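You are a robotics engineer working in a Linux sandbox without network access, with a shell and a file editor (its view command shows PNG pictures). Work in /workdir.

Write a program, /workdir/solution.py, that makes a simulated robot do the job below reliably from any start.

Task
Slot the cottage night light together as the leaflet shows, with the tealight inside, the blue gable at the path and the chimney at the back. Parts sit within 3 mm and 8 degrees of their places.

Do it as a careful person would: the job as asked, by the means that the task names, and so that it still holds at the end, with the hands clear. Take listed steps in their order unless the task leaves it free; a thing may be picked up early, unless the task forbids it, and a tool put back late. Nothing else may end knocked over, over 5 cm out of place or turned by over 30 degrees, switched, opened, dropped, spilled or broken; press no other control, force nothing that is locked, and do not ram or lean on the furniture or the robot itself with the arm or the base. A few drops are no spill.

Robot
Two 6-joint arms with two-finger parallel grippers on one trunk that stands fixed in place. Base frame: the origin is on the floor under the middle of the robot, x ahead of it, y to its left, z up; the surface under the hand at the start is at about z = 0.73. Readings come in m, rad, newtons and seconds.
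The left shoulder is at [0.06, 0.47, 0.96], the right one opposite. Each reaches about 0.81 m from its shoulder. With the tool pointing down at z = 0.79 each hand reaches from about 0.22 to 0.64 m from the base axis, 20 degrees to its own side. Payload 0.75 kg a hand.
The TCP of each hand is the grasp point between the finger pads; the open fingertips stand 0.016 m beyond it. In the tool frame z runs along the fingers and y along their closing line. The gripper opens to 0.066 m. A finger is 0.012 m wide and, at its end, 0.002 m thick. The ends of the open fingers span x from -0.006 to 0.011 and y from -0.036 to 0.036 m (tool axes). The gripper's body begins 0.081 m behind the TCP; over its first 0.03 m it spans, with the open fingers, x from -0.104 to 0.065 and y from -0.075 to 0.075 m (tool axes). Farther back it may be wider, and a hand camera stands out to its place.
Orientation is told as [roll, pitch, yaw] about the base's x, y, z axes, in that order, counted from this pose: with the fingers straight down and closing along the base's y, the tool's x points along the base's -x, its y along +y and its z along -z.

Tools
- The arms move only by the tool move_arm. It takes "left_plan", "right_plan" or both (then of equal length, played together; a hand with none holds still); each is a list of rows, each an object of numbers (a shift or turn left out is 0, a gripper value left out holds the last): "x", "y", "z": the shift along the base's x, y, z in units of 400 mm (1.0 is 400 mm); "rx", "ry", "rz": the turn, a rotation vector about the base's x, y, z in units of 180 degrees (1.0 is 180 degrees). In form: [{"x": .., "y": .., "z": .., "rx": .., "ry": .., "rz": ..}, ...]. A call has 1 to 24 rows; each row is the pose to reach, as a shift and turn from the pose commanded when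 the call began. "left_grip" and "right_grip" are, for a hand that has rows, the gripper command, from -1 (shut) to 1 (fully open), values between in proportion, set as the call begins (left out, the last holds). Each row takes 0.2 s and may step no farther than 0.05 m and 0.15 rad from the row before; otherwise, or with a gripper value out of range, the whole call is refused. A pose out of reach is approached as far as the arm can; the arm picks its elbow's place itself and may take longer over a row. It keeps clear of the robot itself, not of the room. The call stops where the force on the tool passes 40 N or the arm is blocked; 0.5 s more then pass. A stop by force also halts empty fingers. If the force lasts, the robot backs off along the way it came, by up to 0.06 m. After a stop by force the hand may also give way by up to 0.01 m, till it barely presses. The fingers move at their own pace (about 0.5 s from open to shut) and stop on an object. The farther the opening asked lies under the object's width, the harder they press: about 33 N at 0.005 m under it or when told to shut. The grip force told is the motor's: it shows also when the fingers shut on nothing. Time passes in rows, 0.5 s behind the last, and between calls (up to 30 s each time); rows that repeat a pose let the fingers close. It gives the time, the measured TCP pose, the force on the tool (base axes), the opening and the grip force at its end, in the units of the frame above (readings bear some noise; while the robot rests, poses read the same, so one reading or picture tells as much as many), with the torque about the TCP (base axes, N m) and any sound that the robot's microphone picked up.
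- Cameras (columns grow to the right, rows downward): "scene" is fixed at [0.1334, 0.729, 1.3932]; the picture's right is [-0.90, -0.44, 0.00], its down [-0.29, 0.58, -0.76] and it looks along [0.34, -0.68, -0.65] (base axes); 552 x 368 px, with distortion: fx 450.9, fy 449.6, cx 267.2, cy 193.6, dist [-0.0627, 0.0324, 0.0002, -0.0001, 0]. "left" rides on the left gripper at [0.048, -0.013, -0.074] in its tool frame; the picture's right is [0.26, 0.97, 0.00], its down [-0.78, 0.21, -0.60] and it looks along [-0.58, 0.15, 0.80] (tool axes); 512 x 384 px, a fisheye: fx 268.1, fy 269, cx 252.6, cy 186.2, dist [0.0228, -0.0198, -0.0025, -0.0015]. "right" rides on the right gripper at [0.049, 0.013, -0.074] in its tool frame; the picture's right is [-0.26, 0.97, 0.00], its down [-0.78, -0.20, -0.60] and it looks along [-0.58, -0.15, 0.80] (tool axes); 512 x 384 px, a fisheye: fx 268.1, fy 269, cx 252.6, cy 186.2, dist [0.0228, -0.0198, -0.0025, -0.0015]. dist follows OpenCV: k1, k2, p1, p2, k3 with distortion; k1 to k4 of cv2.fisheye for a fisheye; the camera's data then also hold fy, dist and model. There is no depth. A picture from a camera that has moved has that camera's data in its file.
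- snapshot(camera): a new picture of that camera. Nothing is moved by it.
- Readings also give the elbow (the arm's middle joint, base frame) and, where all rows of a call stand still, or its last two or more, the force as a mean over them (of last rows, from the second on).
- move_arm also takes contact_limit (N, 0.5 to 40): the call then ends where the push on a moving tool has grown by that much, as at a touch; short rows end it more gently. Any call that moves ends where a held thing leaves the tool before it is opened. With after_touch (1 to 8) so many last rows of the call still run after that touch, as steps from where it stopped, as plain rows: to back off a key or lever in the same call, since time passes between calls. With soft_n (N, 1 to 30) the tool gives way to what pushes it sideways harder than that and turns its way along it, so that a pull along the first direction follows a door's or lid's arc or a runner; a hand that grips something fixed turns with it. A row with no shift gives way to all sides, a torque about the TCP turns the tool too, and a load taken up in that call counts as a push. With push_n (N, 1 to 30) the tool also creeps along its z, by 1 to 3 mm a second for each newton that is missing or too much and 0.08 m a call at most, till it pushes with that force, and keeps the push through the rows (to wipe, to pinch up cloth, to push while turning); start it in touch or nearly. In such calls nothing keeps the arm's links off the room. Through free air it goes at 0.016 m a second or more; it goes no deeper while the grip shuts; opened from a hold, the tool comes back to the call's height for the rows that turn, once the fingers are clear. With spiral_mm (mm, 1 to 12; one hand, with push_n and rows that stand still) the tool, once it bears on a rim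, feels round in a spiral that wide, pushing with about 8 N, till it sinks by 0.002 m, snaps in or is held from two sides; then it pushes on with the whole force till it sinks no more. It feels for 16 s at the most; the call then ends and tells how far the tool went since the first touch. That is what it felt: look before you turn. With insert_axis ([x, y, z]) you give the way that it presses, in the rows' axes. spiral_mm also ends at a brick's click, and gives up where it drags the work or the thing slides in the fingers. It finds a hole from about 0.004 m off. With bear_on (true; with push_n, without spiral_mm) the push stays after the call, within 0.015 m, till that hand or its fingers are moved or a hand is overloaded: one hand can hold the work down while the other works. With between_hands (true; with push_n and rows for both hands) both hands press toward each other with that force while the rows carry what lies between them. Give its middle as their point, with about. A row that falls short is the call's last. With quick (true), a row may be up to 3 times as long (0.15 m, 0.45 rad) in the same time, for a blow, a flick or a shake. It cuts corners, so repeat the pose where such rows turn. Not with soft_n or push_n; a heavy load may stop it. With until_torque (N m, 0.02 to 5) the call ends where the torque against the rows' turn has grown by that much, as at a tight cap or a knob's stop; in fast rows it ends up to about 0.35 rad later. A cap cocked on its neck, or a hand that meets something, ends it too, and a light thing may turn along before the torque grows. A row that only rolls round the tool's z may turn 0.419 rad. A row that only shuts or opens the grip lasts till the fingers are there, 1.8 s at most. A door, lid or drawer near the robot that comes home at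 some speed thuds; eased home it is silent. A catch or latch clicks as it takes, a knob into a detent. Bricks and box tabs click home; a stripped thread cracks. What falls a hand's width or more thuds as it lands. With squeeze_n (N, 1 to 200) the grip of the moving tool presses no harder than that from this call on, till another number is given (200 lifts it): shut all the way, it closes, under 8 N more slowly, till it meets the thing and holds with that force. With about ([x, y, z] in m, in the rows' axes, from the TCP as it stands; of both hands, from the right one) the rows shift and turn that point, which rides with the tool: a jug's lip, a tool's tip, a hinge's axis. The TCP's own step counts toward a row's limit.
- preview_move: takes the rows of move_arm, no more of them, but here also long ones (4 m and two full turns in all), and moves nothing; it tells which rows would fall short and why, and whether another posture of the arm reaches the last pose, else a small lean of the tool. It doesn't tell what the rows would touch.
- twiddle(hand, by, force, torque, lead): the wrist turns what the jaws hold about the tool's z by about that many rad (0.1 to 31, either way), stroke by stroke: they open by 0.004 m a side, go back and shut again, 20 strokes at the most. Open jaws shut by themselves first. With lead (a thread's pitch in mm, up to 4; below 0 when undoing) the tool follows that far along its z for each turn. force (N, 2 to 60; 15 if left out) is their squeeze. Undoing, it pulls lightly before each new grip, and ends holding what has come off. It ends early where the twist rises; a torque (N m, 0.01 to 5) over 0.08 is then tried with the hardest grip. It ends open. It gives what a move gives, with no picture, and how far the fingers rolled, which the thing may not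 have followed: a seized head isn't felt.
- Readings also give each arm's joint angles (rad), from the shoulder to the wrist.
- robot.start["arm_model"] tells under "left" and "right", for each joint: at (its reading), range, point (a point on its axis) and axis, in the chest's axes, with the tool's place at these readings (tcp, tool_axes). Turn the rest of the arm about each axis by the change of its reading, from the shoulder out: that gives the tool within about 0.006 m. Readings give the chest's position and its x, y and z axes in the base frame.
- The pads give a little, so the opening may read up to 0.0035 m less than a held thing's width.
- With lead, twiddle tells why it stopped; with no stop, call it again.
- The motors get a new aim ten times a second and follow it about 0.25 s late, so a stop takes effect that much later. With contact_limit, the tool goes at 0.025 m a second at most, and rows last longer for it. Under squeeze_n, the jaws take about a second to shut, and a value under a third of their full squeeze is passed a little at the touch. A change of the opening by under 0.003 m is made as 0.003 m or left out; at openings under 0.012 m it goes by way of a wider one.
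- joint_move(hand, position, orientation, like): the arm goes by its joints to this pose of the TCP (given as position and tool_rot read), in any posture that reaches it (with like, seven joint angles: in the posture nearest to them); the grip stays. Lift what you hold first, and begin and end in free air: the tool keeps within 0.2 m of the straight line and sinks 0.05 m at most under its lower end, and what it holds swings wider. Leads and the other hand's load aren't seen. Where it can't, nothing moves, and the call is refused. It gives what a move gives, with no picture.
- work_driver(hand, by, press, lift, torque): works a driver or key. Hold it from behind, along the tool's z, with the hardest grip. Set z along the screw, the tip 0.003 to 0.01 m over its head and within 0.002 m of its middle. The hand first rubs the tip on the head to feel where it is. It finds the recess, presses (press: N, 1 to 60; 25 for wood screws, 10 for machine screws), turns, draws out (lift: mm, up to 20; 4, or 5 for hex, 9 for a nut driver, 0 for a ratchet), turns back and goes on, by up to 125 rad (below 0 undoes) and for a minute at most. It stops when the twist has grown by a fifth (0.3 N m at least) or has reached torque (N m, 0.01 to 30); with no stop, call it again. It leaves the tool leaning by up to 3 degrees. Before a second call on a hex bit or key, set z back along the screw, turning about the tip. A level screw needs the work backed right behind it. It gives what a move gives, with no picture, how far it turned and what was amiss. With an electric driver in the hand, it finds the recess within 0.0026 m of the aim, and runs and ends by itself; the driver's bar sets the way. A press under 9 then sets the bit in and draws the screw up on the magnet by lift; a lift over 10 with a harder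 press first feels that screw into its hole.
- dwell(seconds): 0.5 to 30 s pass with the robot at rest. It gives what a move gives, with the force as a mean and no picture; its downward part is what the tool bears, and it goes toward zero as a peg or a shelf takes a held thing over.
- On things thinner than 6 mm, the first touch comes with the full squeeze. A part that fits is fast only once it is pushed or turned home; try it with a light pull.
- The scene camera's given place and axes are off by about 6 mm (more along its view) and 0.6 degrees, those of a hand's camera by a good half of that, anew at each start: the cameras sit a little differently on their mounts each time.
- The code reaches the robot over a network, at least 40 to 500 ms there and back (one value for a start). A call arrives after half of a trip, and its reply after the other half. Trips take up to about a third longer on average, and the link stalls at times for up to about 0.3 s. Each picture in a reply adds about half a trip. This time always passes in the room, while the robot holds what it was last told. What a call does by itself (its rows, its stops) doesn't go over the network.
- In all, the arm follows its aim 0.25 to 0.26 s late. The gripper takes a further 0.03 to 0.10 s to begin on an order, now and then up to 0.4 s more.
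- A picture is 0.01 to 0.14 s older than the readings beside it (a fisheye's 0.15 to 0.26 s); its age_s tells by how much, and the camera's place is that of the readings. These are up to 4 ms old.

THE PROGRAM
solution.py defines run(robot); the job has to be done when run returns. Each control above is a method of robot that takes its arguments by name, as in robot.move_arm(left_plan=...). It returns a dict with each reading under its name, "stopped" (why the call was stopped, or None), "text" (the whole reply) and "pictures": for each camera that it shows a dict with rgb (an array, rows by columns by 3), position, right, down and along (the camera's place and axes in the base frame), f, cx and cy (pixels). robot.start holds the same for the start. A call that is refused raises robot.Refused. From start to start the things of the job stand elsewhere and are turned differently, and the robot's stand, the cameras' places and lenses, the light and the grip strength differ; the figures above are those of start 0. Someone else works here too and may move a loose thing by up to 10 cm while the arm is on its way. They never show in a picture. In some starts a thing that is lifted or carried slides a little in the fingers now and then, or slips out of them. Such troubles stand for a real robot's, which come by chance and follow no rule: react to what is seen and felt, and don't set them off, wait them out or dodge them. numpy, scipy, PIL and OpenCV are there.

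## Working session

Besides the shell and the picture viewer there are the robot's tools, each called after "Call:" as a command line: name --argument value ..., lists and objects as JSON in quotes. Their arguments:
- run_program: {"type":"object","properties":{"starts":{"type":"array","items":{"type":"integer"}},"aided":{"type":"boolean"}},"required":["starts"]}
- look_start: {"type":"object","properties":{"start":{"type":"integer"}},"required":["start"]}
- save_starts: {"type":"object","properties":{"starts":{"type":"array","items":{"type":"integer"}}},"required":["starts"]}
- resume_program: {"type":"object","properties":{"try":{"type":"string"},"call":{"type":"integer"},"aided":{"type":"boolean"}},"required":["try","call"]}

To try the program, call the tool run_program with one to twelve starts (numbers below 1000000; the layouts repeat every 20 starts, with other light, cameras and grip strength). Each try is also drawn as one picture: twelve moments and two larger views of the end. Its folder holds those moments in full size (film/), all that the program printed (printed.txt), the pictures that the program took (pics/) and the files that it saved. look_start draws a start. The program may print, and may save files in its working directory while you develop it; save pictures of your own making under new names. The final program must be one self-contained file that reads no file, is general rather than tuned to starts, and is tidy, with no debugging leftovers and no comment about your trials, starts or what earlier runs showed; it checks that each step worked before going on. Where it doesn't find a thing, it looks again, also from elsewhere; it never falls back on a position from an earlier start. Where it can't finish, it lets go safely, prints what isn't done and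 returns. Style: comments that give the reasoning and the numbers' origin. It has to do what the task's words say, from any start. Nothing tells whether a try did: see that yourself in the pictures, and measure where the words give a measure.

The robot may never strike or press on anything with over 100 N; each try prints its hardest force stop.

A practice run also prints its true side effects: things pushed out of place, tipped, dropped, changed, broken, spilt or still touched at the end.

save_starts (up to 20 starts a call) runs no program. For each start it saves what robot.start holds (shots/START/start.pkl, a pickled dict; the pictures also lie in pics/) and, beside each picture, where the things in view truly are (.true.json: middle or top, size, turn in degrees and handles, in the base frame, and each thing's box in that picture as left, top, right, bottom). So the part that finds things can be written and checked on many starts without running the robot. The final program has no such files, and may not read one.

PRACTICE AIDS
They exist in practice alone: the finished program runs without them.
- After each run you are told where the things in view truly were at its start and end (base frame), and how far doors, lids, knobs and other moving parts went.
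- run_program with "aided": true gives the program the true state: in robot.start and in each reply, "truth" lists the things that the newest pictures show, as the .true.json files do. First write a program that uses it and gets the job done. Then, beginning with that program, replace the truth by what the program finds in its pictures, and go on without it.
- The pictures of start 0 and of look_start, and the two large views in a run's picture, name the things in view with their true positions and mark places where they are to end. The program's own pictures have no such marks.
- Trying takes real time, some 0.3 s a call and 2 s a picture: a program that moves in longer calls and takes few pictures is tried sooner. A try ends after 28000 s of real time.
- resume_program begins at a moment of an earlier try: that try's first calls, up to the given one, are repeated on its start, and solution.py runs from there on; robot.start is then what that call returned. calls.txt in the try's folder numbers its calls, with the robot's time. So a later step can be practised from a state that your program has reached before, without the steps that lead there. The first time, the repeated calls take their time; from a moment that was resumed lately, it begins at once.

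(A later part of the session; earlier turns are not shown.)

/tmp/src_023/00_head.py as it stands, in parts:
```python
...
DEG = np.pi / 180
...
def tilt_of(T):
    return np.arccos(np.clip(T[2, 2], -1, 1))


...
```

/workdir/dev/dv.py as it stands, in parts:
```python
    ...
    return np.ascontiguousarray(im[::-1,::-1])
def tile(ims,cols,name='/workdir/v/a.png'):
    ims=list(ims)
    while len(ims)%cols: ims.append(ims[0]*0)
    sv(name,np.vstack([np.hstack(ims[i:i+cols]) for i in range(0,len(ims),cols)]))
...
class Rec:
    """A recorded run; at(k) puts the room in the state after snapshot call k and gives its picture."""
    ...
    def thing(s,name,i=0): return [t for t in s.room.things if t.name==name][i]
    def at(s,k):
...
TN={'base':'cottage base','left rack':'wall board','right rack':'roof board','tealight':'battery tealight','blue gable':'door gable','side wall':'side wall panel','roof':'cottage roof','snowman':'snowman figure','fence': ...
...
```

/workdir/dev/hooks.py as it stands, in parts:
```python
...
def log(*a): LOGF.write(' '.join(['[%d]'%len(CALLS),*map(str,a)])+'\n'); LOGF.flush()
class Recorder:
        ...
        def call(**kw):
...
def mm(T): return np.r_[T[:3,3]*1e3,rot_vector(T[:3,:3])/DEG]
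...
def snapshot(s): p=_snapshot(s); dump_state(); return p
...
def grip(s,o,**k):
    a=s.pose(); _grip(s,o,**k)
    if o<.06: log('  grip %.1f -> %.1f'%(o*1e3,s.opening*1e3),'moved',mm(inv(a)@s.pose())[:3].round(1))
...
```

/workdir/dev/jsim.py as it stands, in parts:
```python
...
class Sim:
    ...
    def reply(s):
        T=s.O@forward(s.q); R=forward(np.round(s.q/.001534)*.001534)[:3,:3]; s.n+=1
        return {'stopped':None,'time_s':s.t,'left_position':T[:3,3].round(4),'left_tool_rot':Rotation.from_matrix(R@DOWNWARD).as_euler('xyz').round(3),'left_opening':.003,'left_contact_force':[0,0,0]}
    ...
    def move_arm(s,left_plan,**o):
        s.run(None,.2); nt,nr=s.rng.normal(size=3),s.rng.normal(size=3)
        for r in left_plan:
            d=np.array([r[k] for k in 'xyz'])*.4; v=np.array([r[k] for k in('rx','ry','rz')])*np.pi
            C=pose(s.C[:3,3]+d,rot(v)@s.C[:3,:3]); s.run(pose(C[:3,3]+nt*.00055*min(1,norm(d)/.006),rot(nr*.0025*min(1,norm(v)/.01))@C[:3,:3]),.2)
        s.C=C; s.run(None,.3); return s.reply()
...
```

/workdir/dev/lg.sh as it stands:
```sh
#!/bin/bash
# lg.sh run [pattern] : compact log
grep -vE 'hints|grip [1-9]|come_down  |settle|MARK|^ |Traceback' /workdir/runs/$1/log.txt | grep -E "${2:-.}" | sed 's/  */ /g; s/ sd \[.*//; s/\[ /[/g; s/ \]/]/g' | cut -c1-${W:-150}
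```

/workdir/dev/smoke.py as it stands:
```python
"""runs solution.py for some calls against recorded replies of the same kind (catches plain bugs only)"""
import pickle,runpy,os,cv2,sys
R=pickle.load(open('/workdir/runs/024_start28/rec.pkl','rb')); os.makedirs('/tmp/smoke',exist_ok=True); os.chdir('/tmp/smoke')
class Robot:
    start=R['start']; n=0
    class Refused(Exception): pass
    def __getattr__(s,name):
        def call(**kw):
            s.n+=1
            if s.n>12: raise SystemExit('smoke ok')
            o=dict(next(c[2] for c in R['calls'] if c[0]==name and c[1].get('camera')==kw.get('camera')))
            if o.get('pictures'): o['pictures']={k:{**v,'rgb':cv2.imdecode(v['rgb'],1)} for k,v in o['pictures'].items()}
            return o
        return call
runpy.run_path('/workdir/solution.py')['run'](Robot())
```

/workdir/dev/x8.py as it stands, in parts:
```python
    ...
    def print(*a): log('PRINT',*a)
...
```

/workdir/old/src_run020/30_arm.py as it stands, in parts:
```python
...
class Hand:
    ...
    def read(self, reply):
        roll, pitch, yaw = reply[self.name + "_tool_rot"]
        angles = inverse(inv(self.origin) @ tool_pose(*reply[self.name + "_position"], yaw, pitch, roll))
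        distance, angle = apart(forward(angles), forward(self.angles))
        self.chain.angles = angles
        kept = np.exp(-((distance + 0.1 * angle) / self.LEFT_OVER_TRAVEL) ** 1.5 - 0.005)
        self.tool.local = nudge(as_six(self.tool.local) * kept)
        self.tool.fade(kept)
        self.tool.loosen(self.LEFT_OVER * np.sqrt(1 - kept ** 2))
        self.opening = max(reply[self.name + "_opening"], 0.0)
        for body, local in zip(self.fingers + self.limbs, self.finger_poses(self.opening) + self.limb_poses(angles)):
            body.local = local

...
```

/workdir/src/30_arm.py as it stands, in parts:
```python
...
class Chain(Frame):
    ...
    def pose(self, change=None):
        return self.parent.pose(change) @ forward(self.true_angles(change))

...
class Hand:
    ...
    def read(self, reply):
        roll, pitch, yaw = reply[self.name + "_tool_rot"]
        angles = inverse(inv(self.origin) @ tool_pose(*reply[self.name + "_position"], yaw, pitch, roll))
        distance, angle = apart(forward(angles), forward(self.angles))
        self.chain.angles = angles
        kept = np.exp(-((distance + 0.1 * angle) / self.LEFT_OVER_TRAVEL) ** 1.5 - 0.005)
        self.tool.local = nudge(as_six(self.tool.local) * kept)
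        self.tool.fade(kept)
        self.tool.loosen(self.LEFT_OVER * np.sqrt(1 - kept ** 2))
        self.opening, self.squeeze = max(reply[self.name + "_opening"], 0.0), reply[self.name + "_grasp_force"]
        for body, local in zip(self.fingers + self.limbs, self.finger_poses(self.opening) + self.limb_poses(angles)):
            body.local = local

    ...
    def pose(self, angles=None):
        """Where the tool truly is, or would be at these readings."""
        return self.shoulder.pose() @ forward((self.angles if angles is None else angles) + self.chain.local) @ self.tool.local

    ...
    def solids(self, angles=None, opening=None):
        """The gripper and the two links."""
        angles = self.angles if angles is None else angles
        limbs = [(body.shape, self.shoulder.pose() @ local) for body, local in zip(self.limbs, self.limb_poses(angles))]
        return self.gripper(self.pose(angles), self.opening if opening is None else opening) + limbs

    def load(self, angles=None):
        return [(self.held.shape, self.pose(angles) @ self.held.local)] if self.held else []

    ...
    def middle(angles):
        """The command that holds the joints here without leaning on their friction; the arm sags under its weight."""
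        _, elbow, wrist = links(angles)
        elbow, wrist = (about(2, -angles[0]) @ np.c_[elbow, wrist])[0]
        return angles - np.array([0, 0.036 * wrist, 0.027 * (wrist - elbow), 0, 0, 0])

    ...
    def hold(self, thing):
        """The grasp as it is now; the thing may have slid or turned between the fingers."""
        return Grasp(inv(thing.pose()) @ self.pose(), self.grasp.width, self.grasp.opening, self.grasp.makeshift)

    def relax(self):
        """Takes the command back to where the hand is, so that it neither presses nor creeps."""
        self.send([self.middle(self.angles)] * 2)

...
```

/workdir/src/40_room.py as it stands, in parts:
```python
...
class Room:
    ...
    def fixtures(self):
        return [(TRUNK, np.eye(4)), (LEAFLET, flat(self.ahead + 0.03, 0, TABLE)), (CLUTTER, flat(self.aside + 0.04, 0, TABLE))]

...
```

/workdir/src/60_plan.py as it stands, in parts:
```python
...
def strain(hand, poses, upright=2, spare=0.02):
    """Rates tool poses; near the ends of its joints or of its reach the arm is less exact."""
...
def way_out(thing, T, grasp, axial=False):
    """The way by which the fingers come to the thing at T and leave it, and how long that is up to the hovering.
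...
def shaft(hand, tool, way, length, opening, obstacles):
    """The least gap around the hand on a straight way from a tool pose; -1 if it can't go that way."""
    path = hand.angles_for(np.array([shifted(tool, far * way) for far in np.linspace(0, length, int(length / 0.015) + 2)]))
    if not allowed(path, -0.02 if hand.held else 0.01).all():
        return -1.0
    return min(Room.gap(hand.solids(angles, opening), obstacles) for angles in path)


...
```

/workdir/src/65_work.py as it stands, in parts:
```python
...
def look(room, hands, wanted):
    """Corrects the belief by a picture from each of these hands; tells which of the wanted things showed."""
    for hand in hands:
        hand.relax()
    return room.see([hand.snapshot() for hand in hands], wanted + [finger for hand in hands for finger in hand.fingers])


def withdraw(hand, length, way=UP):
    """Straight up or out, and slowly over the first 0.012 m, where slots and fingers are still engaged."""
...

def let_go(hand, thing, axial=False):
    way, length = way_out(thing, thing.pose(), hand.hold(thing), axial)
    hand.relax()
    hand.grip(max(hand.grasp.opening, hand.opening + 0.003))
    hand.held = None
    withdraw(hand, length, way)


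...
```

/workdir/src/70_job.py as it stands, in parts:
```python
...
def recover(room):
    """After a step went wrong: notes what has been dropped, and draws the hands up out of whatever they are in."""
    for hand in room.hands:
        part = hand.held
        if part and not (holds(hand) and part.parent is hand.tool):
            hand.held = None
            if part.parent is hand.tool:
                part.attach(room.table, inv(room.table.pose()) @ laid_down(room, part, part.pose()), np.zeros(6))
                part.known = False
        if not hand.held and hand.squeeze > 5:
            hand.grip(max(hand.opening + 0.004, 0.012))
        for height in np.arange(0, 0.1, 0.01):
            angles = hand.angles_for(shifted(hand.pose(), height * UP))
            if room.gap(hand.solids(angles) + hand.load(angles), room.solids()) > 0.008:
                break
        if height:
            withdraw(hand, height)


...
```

```bash
cd /workdir/runs/028_start53; awk '$1>=615 && $1<=647' calls.txt | awk '{printf "%s:%s%s ", $1, $2, substr($4,1,1)}'; echo; ls pics/*.png | sed 's/pics.//; s/.png//' | awk -F_ '$1>600 && $1<760' | tr '\n' ' '; cat > /workdir/dev/pp.py <<'E'
# pp.py RUN call... : pictures of a final-build run (turned upright)
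import sys,glob,cv2,numpy as np
run=sys.argv[1]; ims=[]
for k in sys.argv[2:]:
    for f in sorted(glob.glob(f'/workdir/runs/{run}/pics/{int(k):03d}_*.png')):
        im=np.ascontiguousarray(cv2.imread(f)[::-1,::-1]); cv2.putText(im,f.split('/')[-1][:-4],(5,20),0,.6,(0,255,255),2); ims.append(im)
c=3
while len(ims)%c: ims.append(ims[0]*0)
cv2.imwrite('/workdir/v/a.png',np.vstack([np.hstack(ims[i:i+c]) for i in range(0,len(ims),c)]))
E
```

```text
615:918.8m 616:919.9m 617:920.0s 618:920.2s 619:921.5m 620:923.1m 621:925.0m 622:926.0m 623:927.0m 624:927.1s 625:927.3s 626:933.4m 627:935.2m 628:936.3m 629:936.4s 630:938.4m 631:939.4m 632:940.2m 633:941.0m 634:941.8m 635:942.6m 636:943.9m 637:944.7m 638:945.5m 639:946.3m 640:947.3m 641:948.5m 642:949.3j 643:951.3m 644:952.9m 645:956.9m 646:958.5m 647:960.9m 
607_left 608_right 614_left 615_right 619_right 638_left 639_right 651_left 652_right 665_left 666_right 672_left 673_right 678_left 698_left 701_right 704_left 709_right 712_left 732_left 733_right 746_left 747_right 754_left 755_right 759_left 
```

```bash
cd /workdir; python dev/pp.py 028_start53 665 666 672 673 678 698 701 704 709
```

```text
(no output)
```

View /workdir/v/a.png

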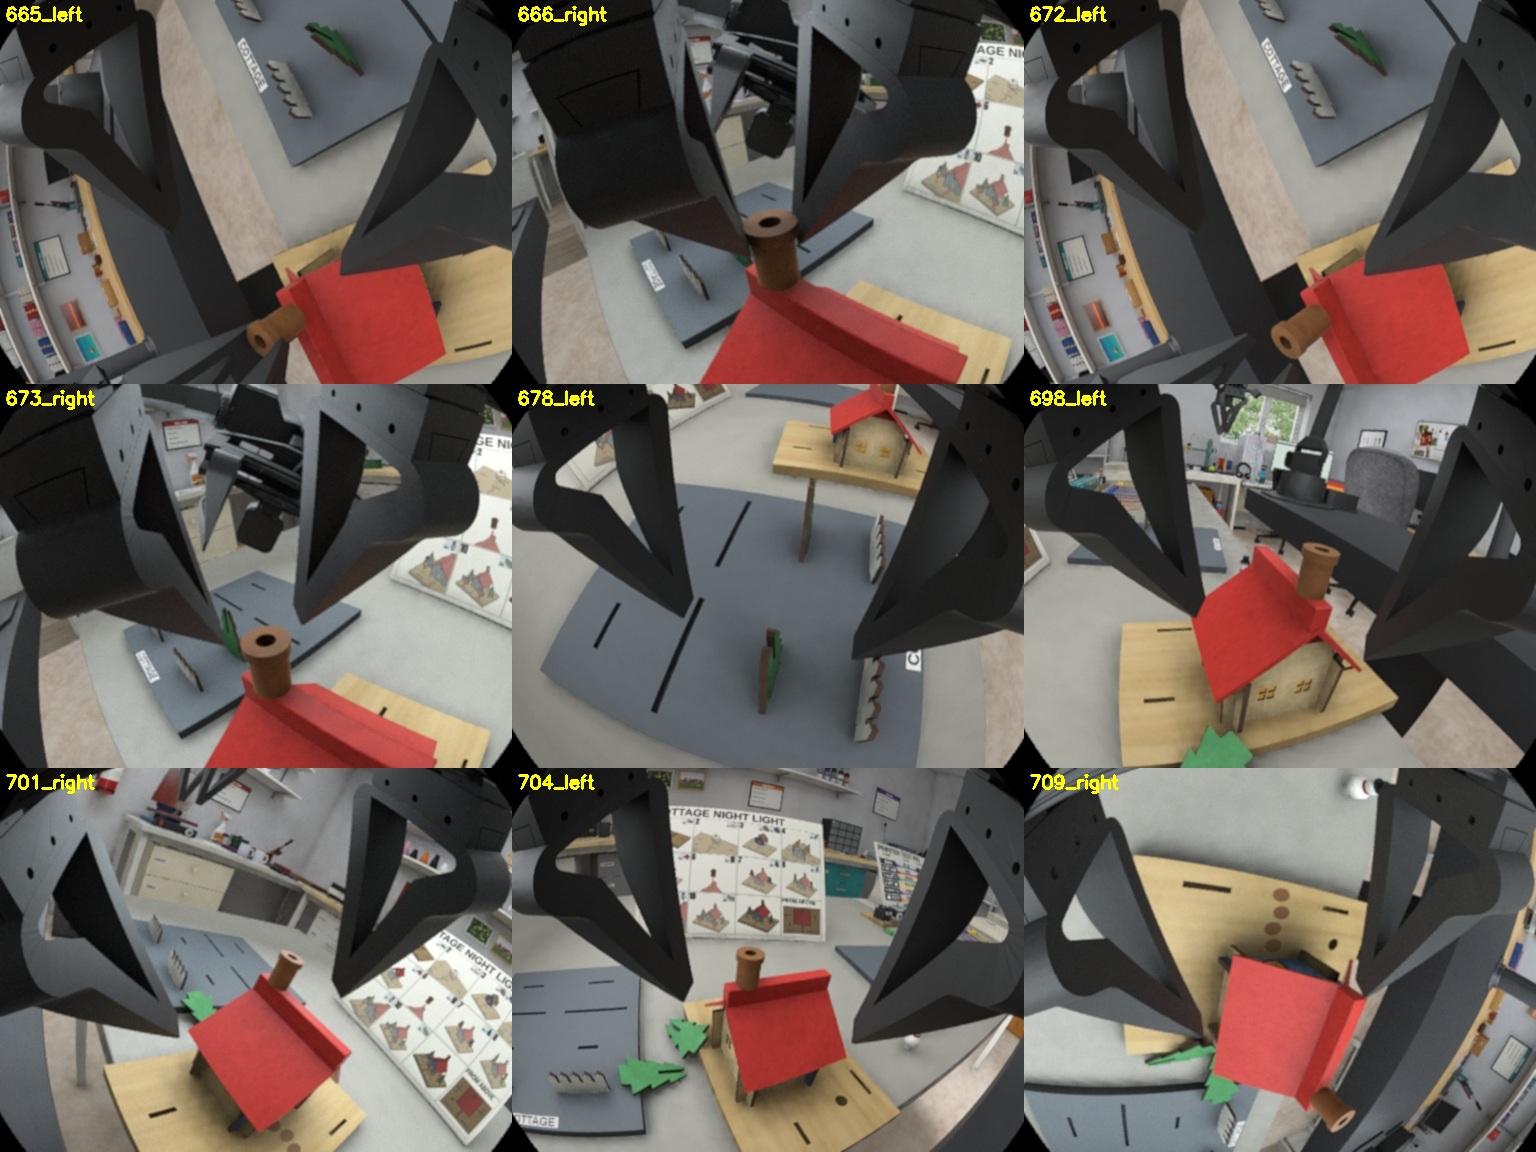

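```bash
cd /workdir; cat > solution.py <<'E'
import numpy as np
def show(tag,r):
    print(tag,r.get('stopped'),{k[5:]:r[k] for k in r if k.startswith('left_') and k[5:] in('position','tool_rot','contact_force','wrist_torque','opening','grasp_force')})
def truth(r):
    tr=r.get('truth') or []; tr=tr['things'] if isinstance(tr,dict) else tr
    print([(t['name'][:9],t['centre'],t['yaw'],t.get('tilt')) for t in tr if t['name'][:6] in('tabbed','wall b') or t['name']=='cottage roof'])
def run(robot):
    show('start',robot.start); truth(robot.snapshot(camera='left')); robot.snapshot(camera='scene')
    r=robot.move_arm(left_plan=[dict(x=0.)]*4,left_grip=-1.,squeeze_n=200); show('grip',r); print(r['text'][:300])
    truth(robot.snapshot(camera='left')); truth(robot.snapshot(camera='scene'))
E
```

```text
(no output)
```

Call:
resume_program --try "028_start53" --call 640 --aided true

```text
start 53: the program ran to its end; ended at 950 s after 5 calls; force stops 0; side effects: cottage trunk1 is still touched; picture: runs/029_start53/film.png
truly, at the start (base frame, m): cottage base middle [0.493, 0.015, 0.738], turned 77.0 degrees; door gable middle [0.552, 0.363, 0.783], turned -93.0 degrees; side wall panel middle [0.485, 0.367, 0.76], turned -93.0 degrees; tabbed tree half middle [0.422, 0.371, 0.769], turned -93.0 degrees; picket fence middle [0.36, 0.375, 0.753], turned -93.0 degrees; window gable middle [0.545, 0.243, 0.783], turned -93.0 degrees; side wall panel middle [0.478, 0.247, 0.76], turned -93.0 degrees; tabbed tree half middle [0.414, 0.251, 0.769], turned -93.0 degrees; picket fence middle [0.353, 0.255, 0.753], turned -93.0 degrees; pointed tree half middle [0.464, -0.403, 0.769], turned -96.0 degrees; pointed tree half middle [0.529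, -0.41, 0.769], turned -96.0 degrees; battery tealight middle [0.357, -0.204, 0.762], turned -165.0 degrees; cottage roof middle [0.543, -0.258, 0.778], turned -20.0 degrees; chimney pot middle [0.565, -0.359, 0.755], turned 155.0 degrees; snowman figure middle [0.314, -0.02, 0.755], turned -165.0 degrees; wall board middle [0.452, 0.309, 0.736], turned -93.0 degrees
truly, at the end (base frame, m): cottage base middle [0.348, 0.046, 0.738], turned 2.0 degrees; tabbed tree half middle [0.422, 0.371, 0.769], turned -93.0 degrees; picket fence middle [0.36, 0.375, 0.753], turned -93.0 degrees; tabbed tree half middle [0.414, 0.251, 0.769], turned -93.0 degrees; picket fence middle [0.353, 0.255, 0.753], turned -94.0 degrees; pointed tree half middle [0.464, -0.403, 0.769], turned -96.0 degrees; pointed tree half middle [0.529, -0.41, 0.769], turned -96.0 degrees; cottage roof middle [0.348, 0.067, 0.826], turned 1.0 degrees; chimney pot middle [0.347, 0.099, 0.865], turned -97.0 degrees; wall board middle [0.451, 0.309, 0.736], turned -93.0 degrees; cottage night light leaflet middle [0.765, -0.032, 0.863], turned -101.0 degrees
start None {'position': [0.4225, 0.3691, 0.7999], 'tool_rot': [-0.012, -0.021, -1.658], 'contact_force': [-3.1, 1.2, -1.9], 'wrist_torque': [-0.06, -0.26, 0.02], 'opening': 0.0137, 'grasp_force': 0.0}
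[('tabbed tr', [0.422, 0.371, 0.769], -93.0, 2), ('tabbed tr', [0.414, 0.251, 0.769], -93.0, 2), ('cottage r', [0.348, 0.067, 0.826], 1.0, 0), ('wall boar', [0.451, 0.309, 0.736], -93.0, 0)]
grip None {'position': [0.4228, 0.369, 0.8], 'tool_rot': [-0.011, -0.023, -1.66], 'contact_force': [1.9, -0.8, 0.5], 'wrist_torque': [-0.01, 0.08, -0.04], 'opening': 0.0031, 'grasp_force': 29.7}
time_s: 949.4
left_position: [0.4228, 0.369, 0.8]
left_tool_rot: [-0.011, -0.023, -1.66]
left_contact_force: [1.9, -0.8, 0.5]
left_mean force: [1.31, -0.15, -0.49]
left_wrist_torque: [-0.01, 0.08, -0.04]
left_opening: 0.0031
left_grasp_force: 29.7
left_joint angles: [0.26, 0.389, 0.0, 1.983, 0.031, 
[('tabbed tr', [0.422, 0.371, 0.769], -93.0, 3), ('tabbed tr', [0.414, 0.251, 0.769], -93.0, 2), ('cottage r', [0.348, 0.067, 0.826], 1.0, 0), ('wall boar', [0.451, 0.309, 0.736], -93.0, 0)]
[('tabbed tr', [0.422, 0.371, 0.769], -93.0, 3), ('tabbed tr', [0.414, 0.251, 0.769], -93.0, 2), ('cottage r', [0.348, 0.067, 0.826], 1.0, 0), ('wall boar', [0.451, 0.309, 0.736], -93.0, 0)]
```

```bash
cd /workdir; cat > solution.py <<'E'
import numpy as np
def truth(r):
    tr=r.get('truth') or []; tr=tr['things'] if isinstance(tr,dict) else tr
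    print([(t['name'][:9],t['centre'],t['yaw'],t.get('tilt')) for t in tr if t['name'][:6] in('tabbed','wall b') or t['name']=='cottage roof'])
def run(robot):
    print(' | '.join(l for l in robot.start['text'].split('\n') if not l.startswith(('right','chest')))[:900])
    truth(robot.snapshot(camera='left')); truth(robot.snapshot(camera='scene'))
E
```

```text
(no output)
```

Call:
resume_program --try "028_start53" --call 641 --aided true

```text
start 53: the program ran to its end; ended at 949 s after 2 calls; force stops 1, the hardest at 40 N; side effects: cottage trunk1 is still touched; picture: runs/030_start53/film.png
truly, at the start (base frame, m): cottage base middle [0.493, 0.015, 0.738], turned 77.0 degrees; door gable middle [0.552, 0.363, 0.783], turned -93.0 degrees; side wall panel middle [0.485, 0.367, 0.76], turned -93.0 degrees; tabbed tree half middle [0.422, 0.371, 0.769], turned -93.0 degrees; picket fence middle [0.36, 0.375, 0.753], turned -93.0 degrees; window gable middle [0.545, 0.243, 0.783], turned -93.0 degrees; side wall panel middle [0.478, 0.247, 0.76], turned -93.0 degrees; tabbed tree half middle [0.414, 0.251, 0.769], turned -93.0 degrees; picket fence middle [0.353, 0.255, 0.753], turned -93.0 degrees; pointed tree half middle [0.464, -0.403, 0.769], turned -96.0 degrees; pointed tree half middle [0.529, -0.41, 0.769], turned -96.0 degrees; battery tealight middle [0.357, -0.204, 0.762], turned -165.0 degrees; cottage roof middle [0.543, -0.258, 0.778], turned -20.0 degrees; chimney pot middle [0.565, -0.359, 0.755], turned 155.0 degrees; snowman figure middle [0.314, -0.02, 0.755], turned -165.0 degrees; wall board middle [0.452, 0.309, 0.736], turned -93.0 degrees
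truly, at the end (base frame, m): cottage base middle [0.348, 0.046, 0.738], turned 2.0 degrees; tabbed tree half middle [0.422, 0.371, 0.769], turned -93.0 degrees; picket fence middle [0.36, 0.375, 0.753], turned -93.0 degrees; tabbed tree half middle [0.414, 0.251, 0.769], turned -93.0 degrees; picket fence middle [0.353, 0.255, 0.753], turned -94.0 degrees; pointed tree half middle [0.464, -0.403, 0.769], turned -96.0 degrees; pointed tree half middle [0.529, -0.41, 0.769], turned -96.0 degrees; cottage roof middle [0.348, 0.067, 0.826], turned 1.0 degrees; chimney pot middle [0.347, 0.099, 0.865], turned -97.0 degrees; wall board middle [0.451, 0.309, 0.736], turned -93.0 degrees; cottage night light leaflet middle [0.765, -0.032, 0.863], turned -101.0 degrees
time_s: 948.5 | left_position: [0.4224, 0.369, 0.8003] | left_tool_rot: [-0.012, -0.019, -1.656] | left_contact_force: [0.9, -0.5, 0.3] | left_mean force: [-0.26, 0.35, -0.98] | left_wrist_torque: [-0.02, 0.18, 0.05] | left_opening: 0.0039 | left_grasp_force: 3.3 | left_joint angles: [0.26, 0.387, 0.0, 1.983, 0.03, 0.778, -1.417] | left_elbow: [0.223, 0.4259, 1.215] | left joints allow a turn about the tool's z of: [1.571, -4.363] | stops so far: 1, the hardest at 40 N | stopped in row 1 (left hand): the force on the tool passed its limit at 40 N (the readings are from after the stop); the commanded pose is now the measured one
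[('tabbed tr', [0.422, 0.371, 0.769], -93.0, 3), ('tabbed tr', [0.414, 0.251, 0.769], -93.0, 2), ('cottage r', [0.348, 0.067, 0.826], 1.0, 0), ('wall boar', [0.451, 0.309, 0.736], -93.0, 0)]
[('tabbed tr', [0.422, 0.371, 0.769], -93.0, 3), ('tabbed tr', [0.414, 0.251, 0.769], -93.0, 2), ('cottage r', [0.348, 0.067, 0.826], 1.0, 0), ('wall boar', [0.451, 0.309, 0.736], -93.0, 0)]
```

```bash
cd /workdir
for s in 28 41; do echo == $s; W=125 dev/lg.sh 027_start$s 'DROP|SKIP|FAILED|SEATED' | sed 's/ off .*//' | uniq -f1 -c | sed 's/^ *//' | head -70; done
```

```text
== 28
1 [156] FAILED tealight the chimney pot doesn't show in the fingers
1 [212] FAILED tealight the tealight isn't where it was
1 [248] DROP tealight [409. -107. 812.]
1 [252] FAILED tealight the held thing left the tool
1 [338] SEATED tealight
1 [356] DROP blue gable [381. 68. 918.]
1 [360] FAILED blue gable the held thing left the tool
1 [475] SEATED blue gable
1 [495] DROP window gable [368. 111. 847.]
1 [499] FAILED window gable the held thing left the tool
1 [580] SEATED window gable
1 [601] DROP side wall [486. 369. 828.]
1 [605] FAILED side wall the held thing left the tool
1 [720] SEATED side wall
1 [741] DROP side wall [485. 252. 792.]
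1 [745] FAILED side wall the held thing left the tool
1 [797] FAILED side wall the left arm was stopped: stopped in row 5 (left hand): the held thing left the tool; the commanded po
1 [959] SEATED side wall
1 [978] DROP roof [429. -33. 887.]
1 [982] FAILED roof the held thing left the tool
1 [1082] SEATED roof
1 [1099] DROP chimney pot [412. -30. 857.]
1 [1103] FAILED chimney pot the held thing left the tool
1 [1189] SEATED chimney pot
1 [1205] DROP tabbed tree half [392. 353. 811.]
1 [1209] FAILED tabbed tree half the held thing left the tool
4 [1238] FAILED tabbed tree half no way to take hold of the tabbed tree half
1 [1285] SKIP too many tries failed for the tabbed tree half
1 [1303] DROP tabbed tree half [460. 96. 810.]
1 [1307] FAILED tabbed tree half the held thing left the tool
4 [1355] FAILED tabbed tree half couldn't find the tabbed tree half
1 [1487] SKIP too many tries failed for the tabbed tree half
1 [1554] DROP snowman [311. 54. 952.]
1 [1558] FAILED snowman the held thing left the tool
4 [1626] FAILED snowman couldn't find the snowman
1 [1803] SKIP too many tries failed for the snowman
1 [1819] DROP fence [441. 93. 855.]
1 [1823] FAILED fence the held thing left the tool
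2 [1868] FAILED fence the fingers closed to 0 mm on the fence
1 [1929] FAILED fence the fence isn't where it was
1 [1949] FAILED fence no way to take hold of the fence
1 [1949] SKIP too many tries failed for the fence
1 [1967] DROP fence [331. 65. 941.]
1 [1971] FAILED fence the held thing left the tool
4 [2023] FAILED fence couldn't find the fence
1 [2182] SKIP too many tries failed for the fence
== 41
1 [141] DROP tealight [375. -1. 785.]
1 [145] FAILED tealight the held thing left the tool
1 [263] FAILED tealight the tealight has slid in the fingers
1 [327] SEATED tealight
1 [345] DROP blue gable [463. 162. 915.]
1 [349] FAILED blue gable the held thing left the tool
4 [366] FAILED blue gable no way to take hold of the blue gable
1 [372] SKIP too many tries failed for the blue gable
1 [398] DROP window gable [380. 118. 846.]
1 [402] FAILED window gable the held thing left the tool
4 [452] FAILED window gable couldn't find the window gable
1 [591] SKIP too many tries failed for the window gable
1 [607] DROP tabbed tree half [248. 75. 801.]
1 [611] FAILED tabbed tree half the held thing left the tool
4 [662] FAILED tabbed tree half couldn't find the tabbed tree half
1 [800] SKIP too many tries failed for the tabbed tree half
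1 [821] DROP tabbed tree half [435. 132. 802.]
1 [825] FAILED tabbed tree half the held thing left the tool
4 [842] FAILED tabbed tree half no way to take hold of the tabbed tree half
1 [848] SKIP too many tries failed for the tabbed tree half
1 [868] DROP snowman [465. -497. 785.]
1 [872] FAILED snowman the held thing left the tool
1 [991] SEATED snowman
1 [1010] DROP fence [394. 326. 817.]
1 [1014] FAILED fence the held thing left the tool
4 [1064] FAILED fence couldn't find the fence
1 [1214] SKIP too many tries failed for the fence
1 [1234] DROP fence [296. -10. 817.]
1 [1238] FAILED fence the held thing left the tool
1 [1366] SEATED fence
```

```bash
cd /workdir/dev; export OMP_NUM_THREADS=1 OPENBLAS_NUM_THREADS=1; cat > d5.py <<'E'
# d5.py RUN... : each drop, where it came to lie, and the outcome
from dv import *
import re
for run in sys.argv[1:]:
    R=pickle.load(open(f'/workdir/runs/{run}/rec.pkl','rb')); L=open(f'/workdir/runs/{run}/log.txt').read().split('\n')
    ev=[(int(l[1:l.index(']')]),l[l.index(']')+2:]) for l in L if re.match(r'\[\d+\] (DROP|SEATED|SKIP|FAILED)',l)]
    def truth(k):
        tr=R['calls'][k-1][2]; tr=(tr.get('truth') or []) if isinstance(tr,dict) else []; return tr['things'] if isinstance(tr,dict) else tr
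    for i,(k,t) in enumerate(ev):
        if not t.startswith('DROP'): continue
        name=t[5:t.index('[')].strip(); end=next((j for j in range(i+1,len(ev)) if ev[j][1][:4] in('SEAT','SKIP')),len(ev)-1)
        why={re.sub(r'(the )?'+name,'',x[7:]).strip()[:22] for _,x in ev[i+2:end]}
        seen=[x for kk in range(k+4,min(k+60,ev[end][0])) for x in truth(kk) if x['name']==TN.get(name,name) and (x.get('tilt',0)>8 or name in('tealight','roof','snowman','chimney pot'))]
        z=t[t.index('['):].strip('[] ').split()[-1]
        print(run[-2:],k,name[:12],'z',z,'OK ' if ev[end][1][:4]=='SEAT' else 'BAD',seen and (seen[0]['centre'],int(seen[0]['yaw']),seen[0].get('tilt')),'; '.join(why))
E
python d5.py 027_start28 027_start41 027_start43 027_start45
```

```text
28 248 tealight z 812. OK  ([0.362, -0.075, 0.749], 158, 90) 
28 356 blue gable z 918. OK  ([0.524, 0.133, 0.732], 79, 90) 
28 495 window gable z 847. OK  [] 
28 601 side wall z 828. OK  [] 
28 741 side wall z 792. OK  ([0.518, 0.248, 0.744], -85, 90) the left arm was stopp
28 978 roof z 887. OK  ([0.478, -0.082, 0.774], 78, 9) 
28 1099 chimney pot z 857. OK  ([0.382, -0.048, 0.739], -67, 86) 
28 1205 tabbed tree  z 811. BAD ([0.456, 0.356, 0.744], -70, 90) no way to take hold of
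28 1303 tabbed tree  z 810. BAD ([0.456, 0.356, 0.744], -70, 90) couldn't find
28 1554 snowman z 952. BAD ([0.476, 0.187, 0.011], 14, 98) couldn't find
28 1819 fence z 855. BAD ([0.429, 0.042, 0.748], 119, 90) isn't where it was; the fingers closed to ; no way to take hold of
28 1967 fence z 941. BAD ([0.425, 0.043, 0.748], 124, 90) couldn't find
41 141 tealight z 785. OK  ([0.374, -0.008, 0.766], -147, 2) has slid in the finger
41 345 blue gable z 915. BAD ([0.553, 0.033, 0.732], 150, 90) no way to take hold of
41 398 window gable z 846. BAD ([0.391, 0.17, 0.746], -13, 92) couldn't find
41 607 tabbed tree  z 801. BAD ([0.253, 0.071, 0.775], 179, 15) couldn't find
41 821 tabbed tree  z 802. BAD ([0.249, 0.049, 0.775], -173, 16) no way to take hold of
41 868 snowman z 785. OK  ([0.414, -0.5, 0.741], 81, 98) 
41 1010 fence z 817. BAD ([0.374, 0.242, 0.761], 78, 180) couldn't find
41 1234 fence z 817. OK  ([0.399, 0.238, 0.746], 75, 90) 
43 129 tealight z 817. OK  ([0.335, -0.054, 0.745], 168, 136) couldn't find
43 337 blue gable z 917. BAD ([0.564, 0.07, 0.732], -6, 90) no way to take hold of
43 397 window gable z 818. OK  [] 
43 473 tabbed tree  z 864. BAD ([0.304, 0.241, 0.761], -75, 58) couldn't find
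43 686 tabbed tree  z 863. BAD ([0.304, 0.241, 0.761], -75, 58) couldn't find
43 931 snowman z 847. OK  ([0.414, -0.444, 0.767], 94, 0) 
43 1042 fence z 803. OK  [] 
43 1153 fence z 854. OK  ([0.261, 0.152, 0.746], 108, 90) 
45 159 tealight z 821. OK  ([0.322, -0.24, 0.762], -110, 0) 
45 268 blue gable z 817. OK  [] 
45 342 window gable z 873. OK  ([0.53, 0.25, 0.742], -77, 102) isn't where it was; the fingers closed to 
45 595 side wall z 830. OK  [] 
45 732 side wall z 848. BAD ([0.436, 0.104, 0.748], -83, 90) couldn't find
45 981 tabbed tree  z 867. BAD ([0.312, 0.204, 0.744], -19, 90) no way to take hold of
45 1075 tabbed tree  z 835. BAD ([0.313, 0.204, 0.744], -19, 90) couldn't find
45 1292 snowman z 805. OK  ([0.438, -0.47, 0.741], -70, 98) CRASH Traceback (most ; couldn't find
45 1584 fence z 851. BAD ([0.307, 0.244, 0.747], 92, 89) couldn't find
45 1827 fence z 896. OK  ([0.308, 0.244, 0.747], 92, 89) 
```

```bash
cd /workdir; python - <<'E'
import re
p='src/65_work.py'; s=open(p).read()
s=s.replace('''def let_go(hand, thing, axial=False):
    way, length = way_out(thing, thing.pose(), hand.hold(thing), axial)
    hand.relax()
    hand.grip(max(hand.grasp.opening, hand.opening + 0.003))
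''','''def unclasp(hand):
    """Opens no wider than is known to be free, but by the 0.003 m that the grip needs to move at all."""
    hand.grip(max(hand.grasp.opening, hand.opening + 0.003))


def let_go(hand, thing, axial=False):
    way, length = way_out(thing, thing.pose(), hand.hold(thing), axial)
    hand.relax()
    unclasp(hand)
''')
s=s.replace('''    hand.relax()
    hand.grip(0, squeeze_n=thing.squeeze)
    hand.grasp, found = grasp, hand.opening
''','''    hand.relax()
    hand.grasp = grasp
    hand.grip(0, squeeze_n=thing.squeeze)
    found = hand.opening
''')
open(p,'w').write(s)
p='src/70_job.py'; s=open(p).read()
s=s.replace('''        if not hand.held and hand.squeeze > 5:
            hand.grip(max(hand.opening + 0.004, 0.012))
''','''        if not hand.held and hand.grasp and hand.opening < hand.grasp.opening:
            unclasp(hand)  # fingers that were halted as they shut may still lift a light part
''')
open(p,'w').write(s)
p='src/30_arm.py'; s=open(p).read()
s=s.replace('''        self.opening, self.squeeze = max(reply[self.name + "_opening"], 0.0), reply[self.name + "_grasp_force"]
''','''        self.opening = max(reply[self.name + "_opening"], 0.0)
''')
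open(p,'w').write(s)
E
grep -n 'squeeze' src/* dev/hooks.py dev/x8.py dev/smoke.py | cut -c1-120
cd dev; export OMP_NUM_THREADS=1 OPENBLAS_NUM_THREADS=1; cat > t2.py <<'E'
from dv import *
for run,k,name,i in (('027_start28',1238,'tabbed tree half',0),('027_start41',366,'blue gable',0),('027_start43',0,'blue gable',0),('027_start45',0,'tabbed tree half',0),('027_start28',1949,'fence',0)):
    r=Rec(run)
    if not k:
        k=int([l for l in open(r.dir+'/log.txt') if 'FAILED '+name+' no way' in l][0][1:].split(']')[0])
    k=max(j for j in r.R['states'] if j<=k); r.at(k); room=r.room; p=r.thing(name,i)
    print(run,k,mm(p.pose()),p.middle()*1e3,tilt_of(p.pose())/DEG)
    obst=room.solids([p])+room.fixtures()
    for g in p.grasps:
        T=p.pose()@g.tool
        if g.makeshift and T[2,2]<-.5 and abs(T[2,1])<.75:
            print('  w%.0f lean%.0f'%(g.width*1e3,np.arccos(-T[2,2])/DEG),[(float(strain(h,T).round(1)),round(1e3*shaft(h,T,*way_out(p,p.pose(),g),g.opening,obst),1)) for h in room.hands])
E
python t2.py
```

```text
src/35_kit.py:52:        self.squeeze = 20 if self.round else 200  # N; the tealight's thin plastic may keep a dent from
src/65_work.py:79:    hand.grip(0, squeeze_n=thing.squeeze)
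027_start28 1238 [424.94 349.76 744.45 -78.31  53.79 -53.58] [448.29 358.69 744.29] 90.37420521082593
  w24 lean12 [(0.1, np.float64(0.3)), (inf, -1000.0)]
  w24 lean12 [(0.3, np.float64(-0.4)), (inf, -1000.0)]
  w24 lean0 [(0.1, np.float64(-0.1)), (inf, -1000.0)]
  w24 lean0 [(0.2, np.float64(-0.1)), (inf, -1000.0)]
  w24 lean12 [(0.5, np.float64(-0.4)), (inf, -1000.0)]
  w24 lean12 [(0.6, np.float64(0.4)), (inf, -1000.0)]
027_start41 366 [535.54   1.99 731.7  -87.83  23.05 -23.27] [554.89  36.14 731.72] 89.9732733137334
  w40 lean12 [(inf, -1000.0), (inf, -1000.0)]
  w40 lean12 [(inf, -1000.0), (inf, -1000.0)]
  w40 lean0 [(inf, -1000.0), (inf, -1000.0)]
  w40 lean0 [(inf, -1000.0), (inf, -1000.0)]
  w40 lean12 [(inf, -1000.0), (inf, -1000.0)]
  w40 lean12 [(inf, -1000.0), (inf, -1000.0)]
027_start43 358 [561.4   28.62 731.59 -89.75   3.94  -4.79] [565.2   67.69 731.72] 89.7978973812424
  w40 lean12 [(inf, -1000.0), (inf, -1000.0)]
  w40 lean12 [(inf, -1000.0), (inf, -1000.0)]
  w40 lean1 [(inf, -1000.0), (inf, -1000.0)]
  w40 lean1 [(inf, -1000.0), (inf, -1000.0)]
  w40 lean12 [(inf, -1000.0), (inf, -1000.0)]
  w40 lean12 [(inf, -1000.0), (inf, -1000.0)]
027_start45 1014 [ 330.89  224.75  744.64  -21.13 -116.51  116.8 ] [322.35 201.25 744.66] 89.95997339131232
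  w24 lean12 [(0.1, np.float64(-1.8)), (inf, -1000.0)]
  w24 lean12 [(0.2, np.float64(-1.0)), (inf, -1000.0)]
  w24 lean1 [(0.1, np.float64(-4.6)), (inf, -1000.0)]
  w24 lean1 [(0.1, np.float64(-4.8)), (inf, -1000.0)]
  w24 lean12 [(0.2, np.float64(-6.7)), (inf, -1000.0)]
  w24 lean12 [(0.2, np.float64(-6.7)), (inf, -1000.0)]
027_start28 1949 [430.81  49.16 748.97  83.01 -44.27 -49.56] [422.63  44.44 748.94] 90.16366393135283
  w36 lean12 [(1.4, np.float64(0.7)), (inf, -1000.0)]
  w36 lean12 [(1.3, np.float64(-0.0)), (inf, -1000.0)]
  w36 lean4 [(0.7, np.float64(0.3)), (inf, -1000.0)]
  w36 lean4 [(0.7, np.float64(-0.5)), (inf, -1000.0)]
  w36 lean13 [(0.6, np.float64(-4.3)), (inf, -1000.0)]
  w36 lean13 [(0.6, np.float64(-5.3)), (inf, -1000.0)]
```

```bash
cd /workdir/runs/028_start52; grep joint_move calls.txt | tr '\n' ';'; echo; cd ..; grep -l 'held thing left' 0[12]*/log.txt | tr '\n' ' '; echo; for r in 018* 019* 02[0-4]*; do [ -f $r/log.txt ] && grep -H 'STOPPED' $r/log.txt | cut -c1-110; done; cd ../dev;  W=140 ./lg.sh 027_start41 | awk -F'[][]' '$2>=402 && $2<=452' | head -30; grep -E 'hints' ../runs/027_start41/log.txt | awk -F'[][]' '$2>=402 && $2<=425' | head -8
```

```text
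1 1.2 s joint_move;4 6.7 s joint_move;37 116.0 s joint_move;146 338.3 s joint_move;
018_start0/log.txt 020_start9/log.txt 025_start34/log.txt 027_start28/log.txt 027_start41/log.txt 027_start43/log.txt 027_start45/log.txt 
018_start0/log.txt:[490] STOPPED stopped in row 13 (right hand): the held thing left the tool; the commanded p
020_start9/log.txt:[130] STOPPED stopped in row 24 (left hand): the force on the tool passed its limit at 40 N
020_start9/log.txt:[133] STOPPED stopped in row 2 (left hand): the held thing left the tool; the commanded pos
[402] FAILED window gable the held thing left the tool
[402] PRINT the held thing left the tool
[404] > find_again window gable
[404] > still_there window gable
[411] < still_there False 0.5s
[411] > search ['window gable']
[439] > examine window gable [411.59 19.88 748.27]
[441] < examine False 0.9s
[452] < search TROUBLE couldn't find the window gable
[452] < find_again TROUBLE couldn't find the window gable
[452] FAILED window gable couldn't find the window gable
[452] PRINT couldn't find the window gable
[413]   hints window gable 0.24(390,16) 0.21(378,8) 0.27(389,17) 0.29(702,138)
[416]   hints window gable 0.20(412,9) 0.20(389,15) 0.20(407,84) 0.21(282,15)
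[418]   hints window gable 0.26(407,85) 0.26(408,84) 0.29(479,646)
[420]   hints window gable 0.32(579,643) 0.58(846,95)
[422]   hints window gable 0.31(412,84) 0.32(424,87) 0.17(661,-112) 0.16(655,-98)
[424]   hints window gable 0.23(407,85) 0.23(406,85) 0.22(405,85) 0.10(408,45)
```

```bash
cd /workdir/dev; export OMP_NUM_THREADS=1 OPENBLAS_NUM_THREADS=1; cat > t2.py <<'E'
from dv import *
ims=[]
for run,k0,name in (('027_start41',411,'window gable'),('027_start45',732,'side wall'),('027_start45',1584,'fence'),('027_start43',473,'tabbed tree half'),('027_start41',607,'tabbed tree half'),('027_start28',1303,'tabbed tree half')):
    r=Rec(run)
    k=[int(l[1:].split(']')[0]) for l in open(r.dir+'/log.txt') if 'hints '+name in l]; k=min(j for j in k if j>=k0)
    pc=r.at(k); im=np.ascontiguousarray(pc.rgb.clip(0,255).astype(np.uint8)[::-1,::-1]); cv2.putText(im,f'{run[-2:]} {k} {name}',(5,20),0,.6,(255,255,0),2); ims.append(im)
    print(run,k,[(t['centre'],t['yaw'],t.get('tilt')) for t in r.truth(k,TN.get(name,name))])
tile(ims,3)
E
python t2.py
```

```text
027_start41 413 [([0.391, 0.17, 0.746], -13.0, 92)]
027_start45 748 [([0.301, 0.077, 0.772], 90.0, 0), ([0.436, 0.104, 0.748], -83.0, 90)]
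027_start45 1599 [([0.307, 0.244, 0.747], 92.0, 89), ([0.285, 0.249, 0.753], -88.0, 6)]
027_start43 488 [([0.304, 0.241, 0.761], -75.0, 58), ([0.346, 0.201, 0.769], -92.0, 0)]
027_start41 622 [([0.253, 0.071, 0.775], 179.0, 15), ([0.423, 0.248, 0.769], -90.0, 2)]
027_start28 1318 [([0.456, 0.356, 0.744], -70.0, 90), ([0.534, 0.143, 0.747], 42.0, 104)]
```

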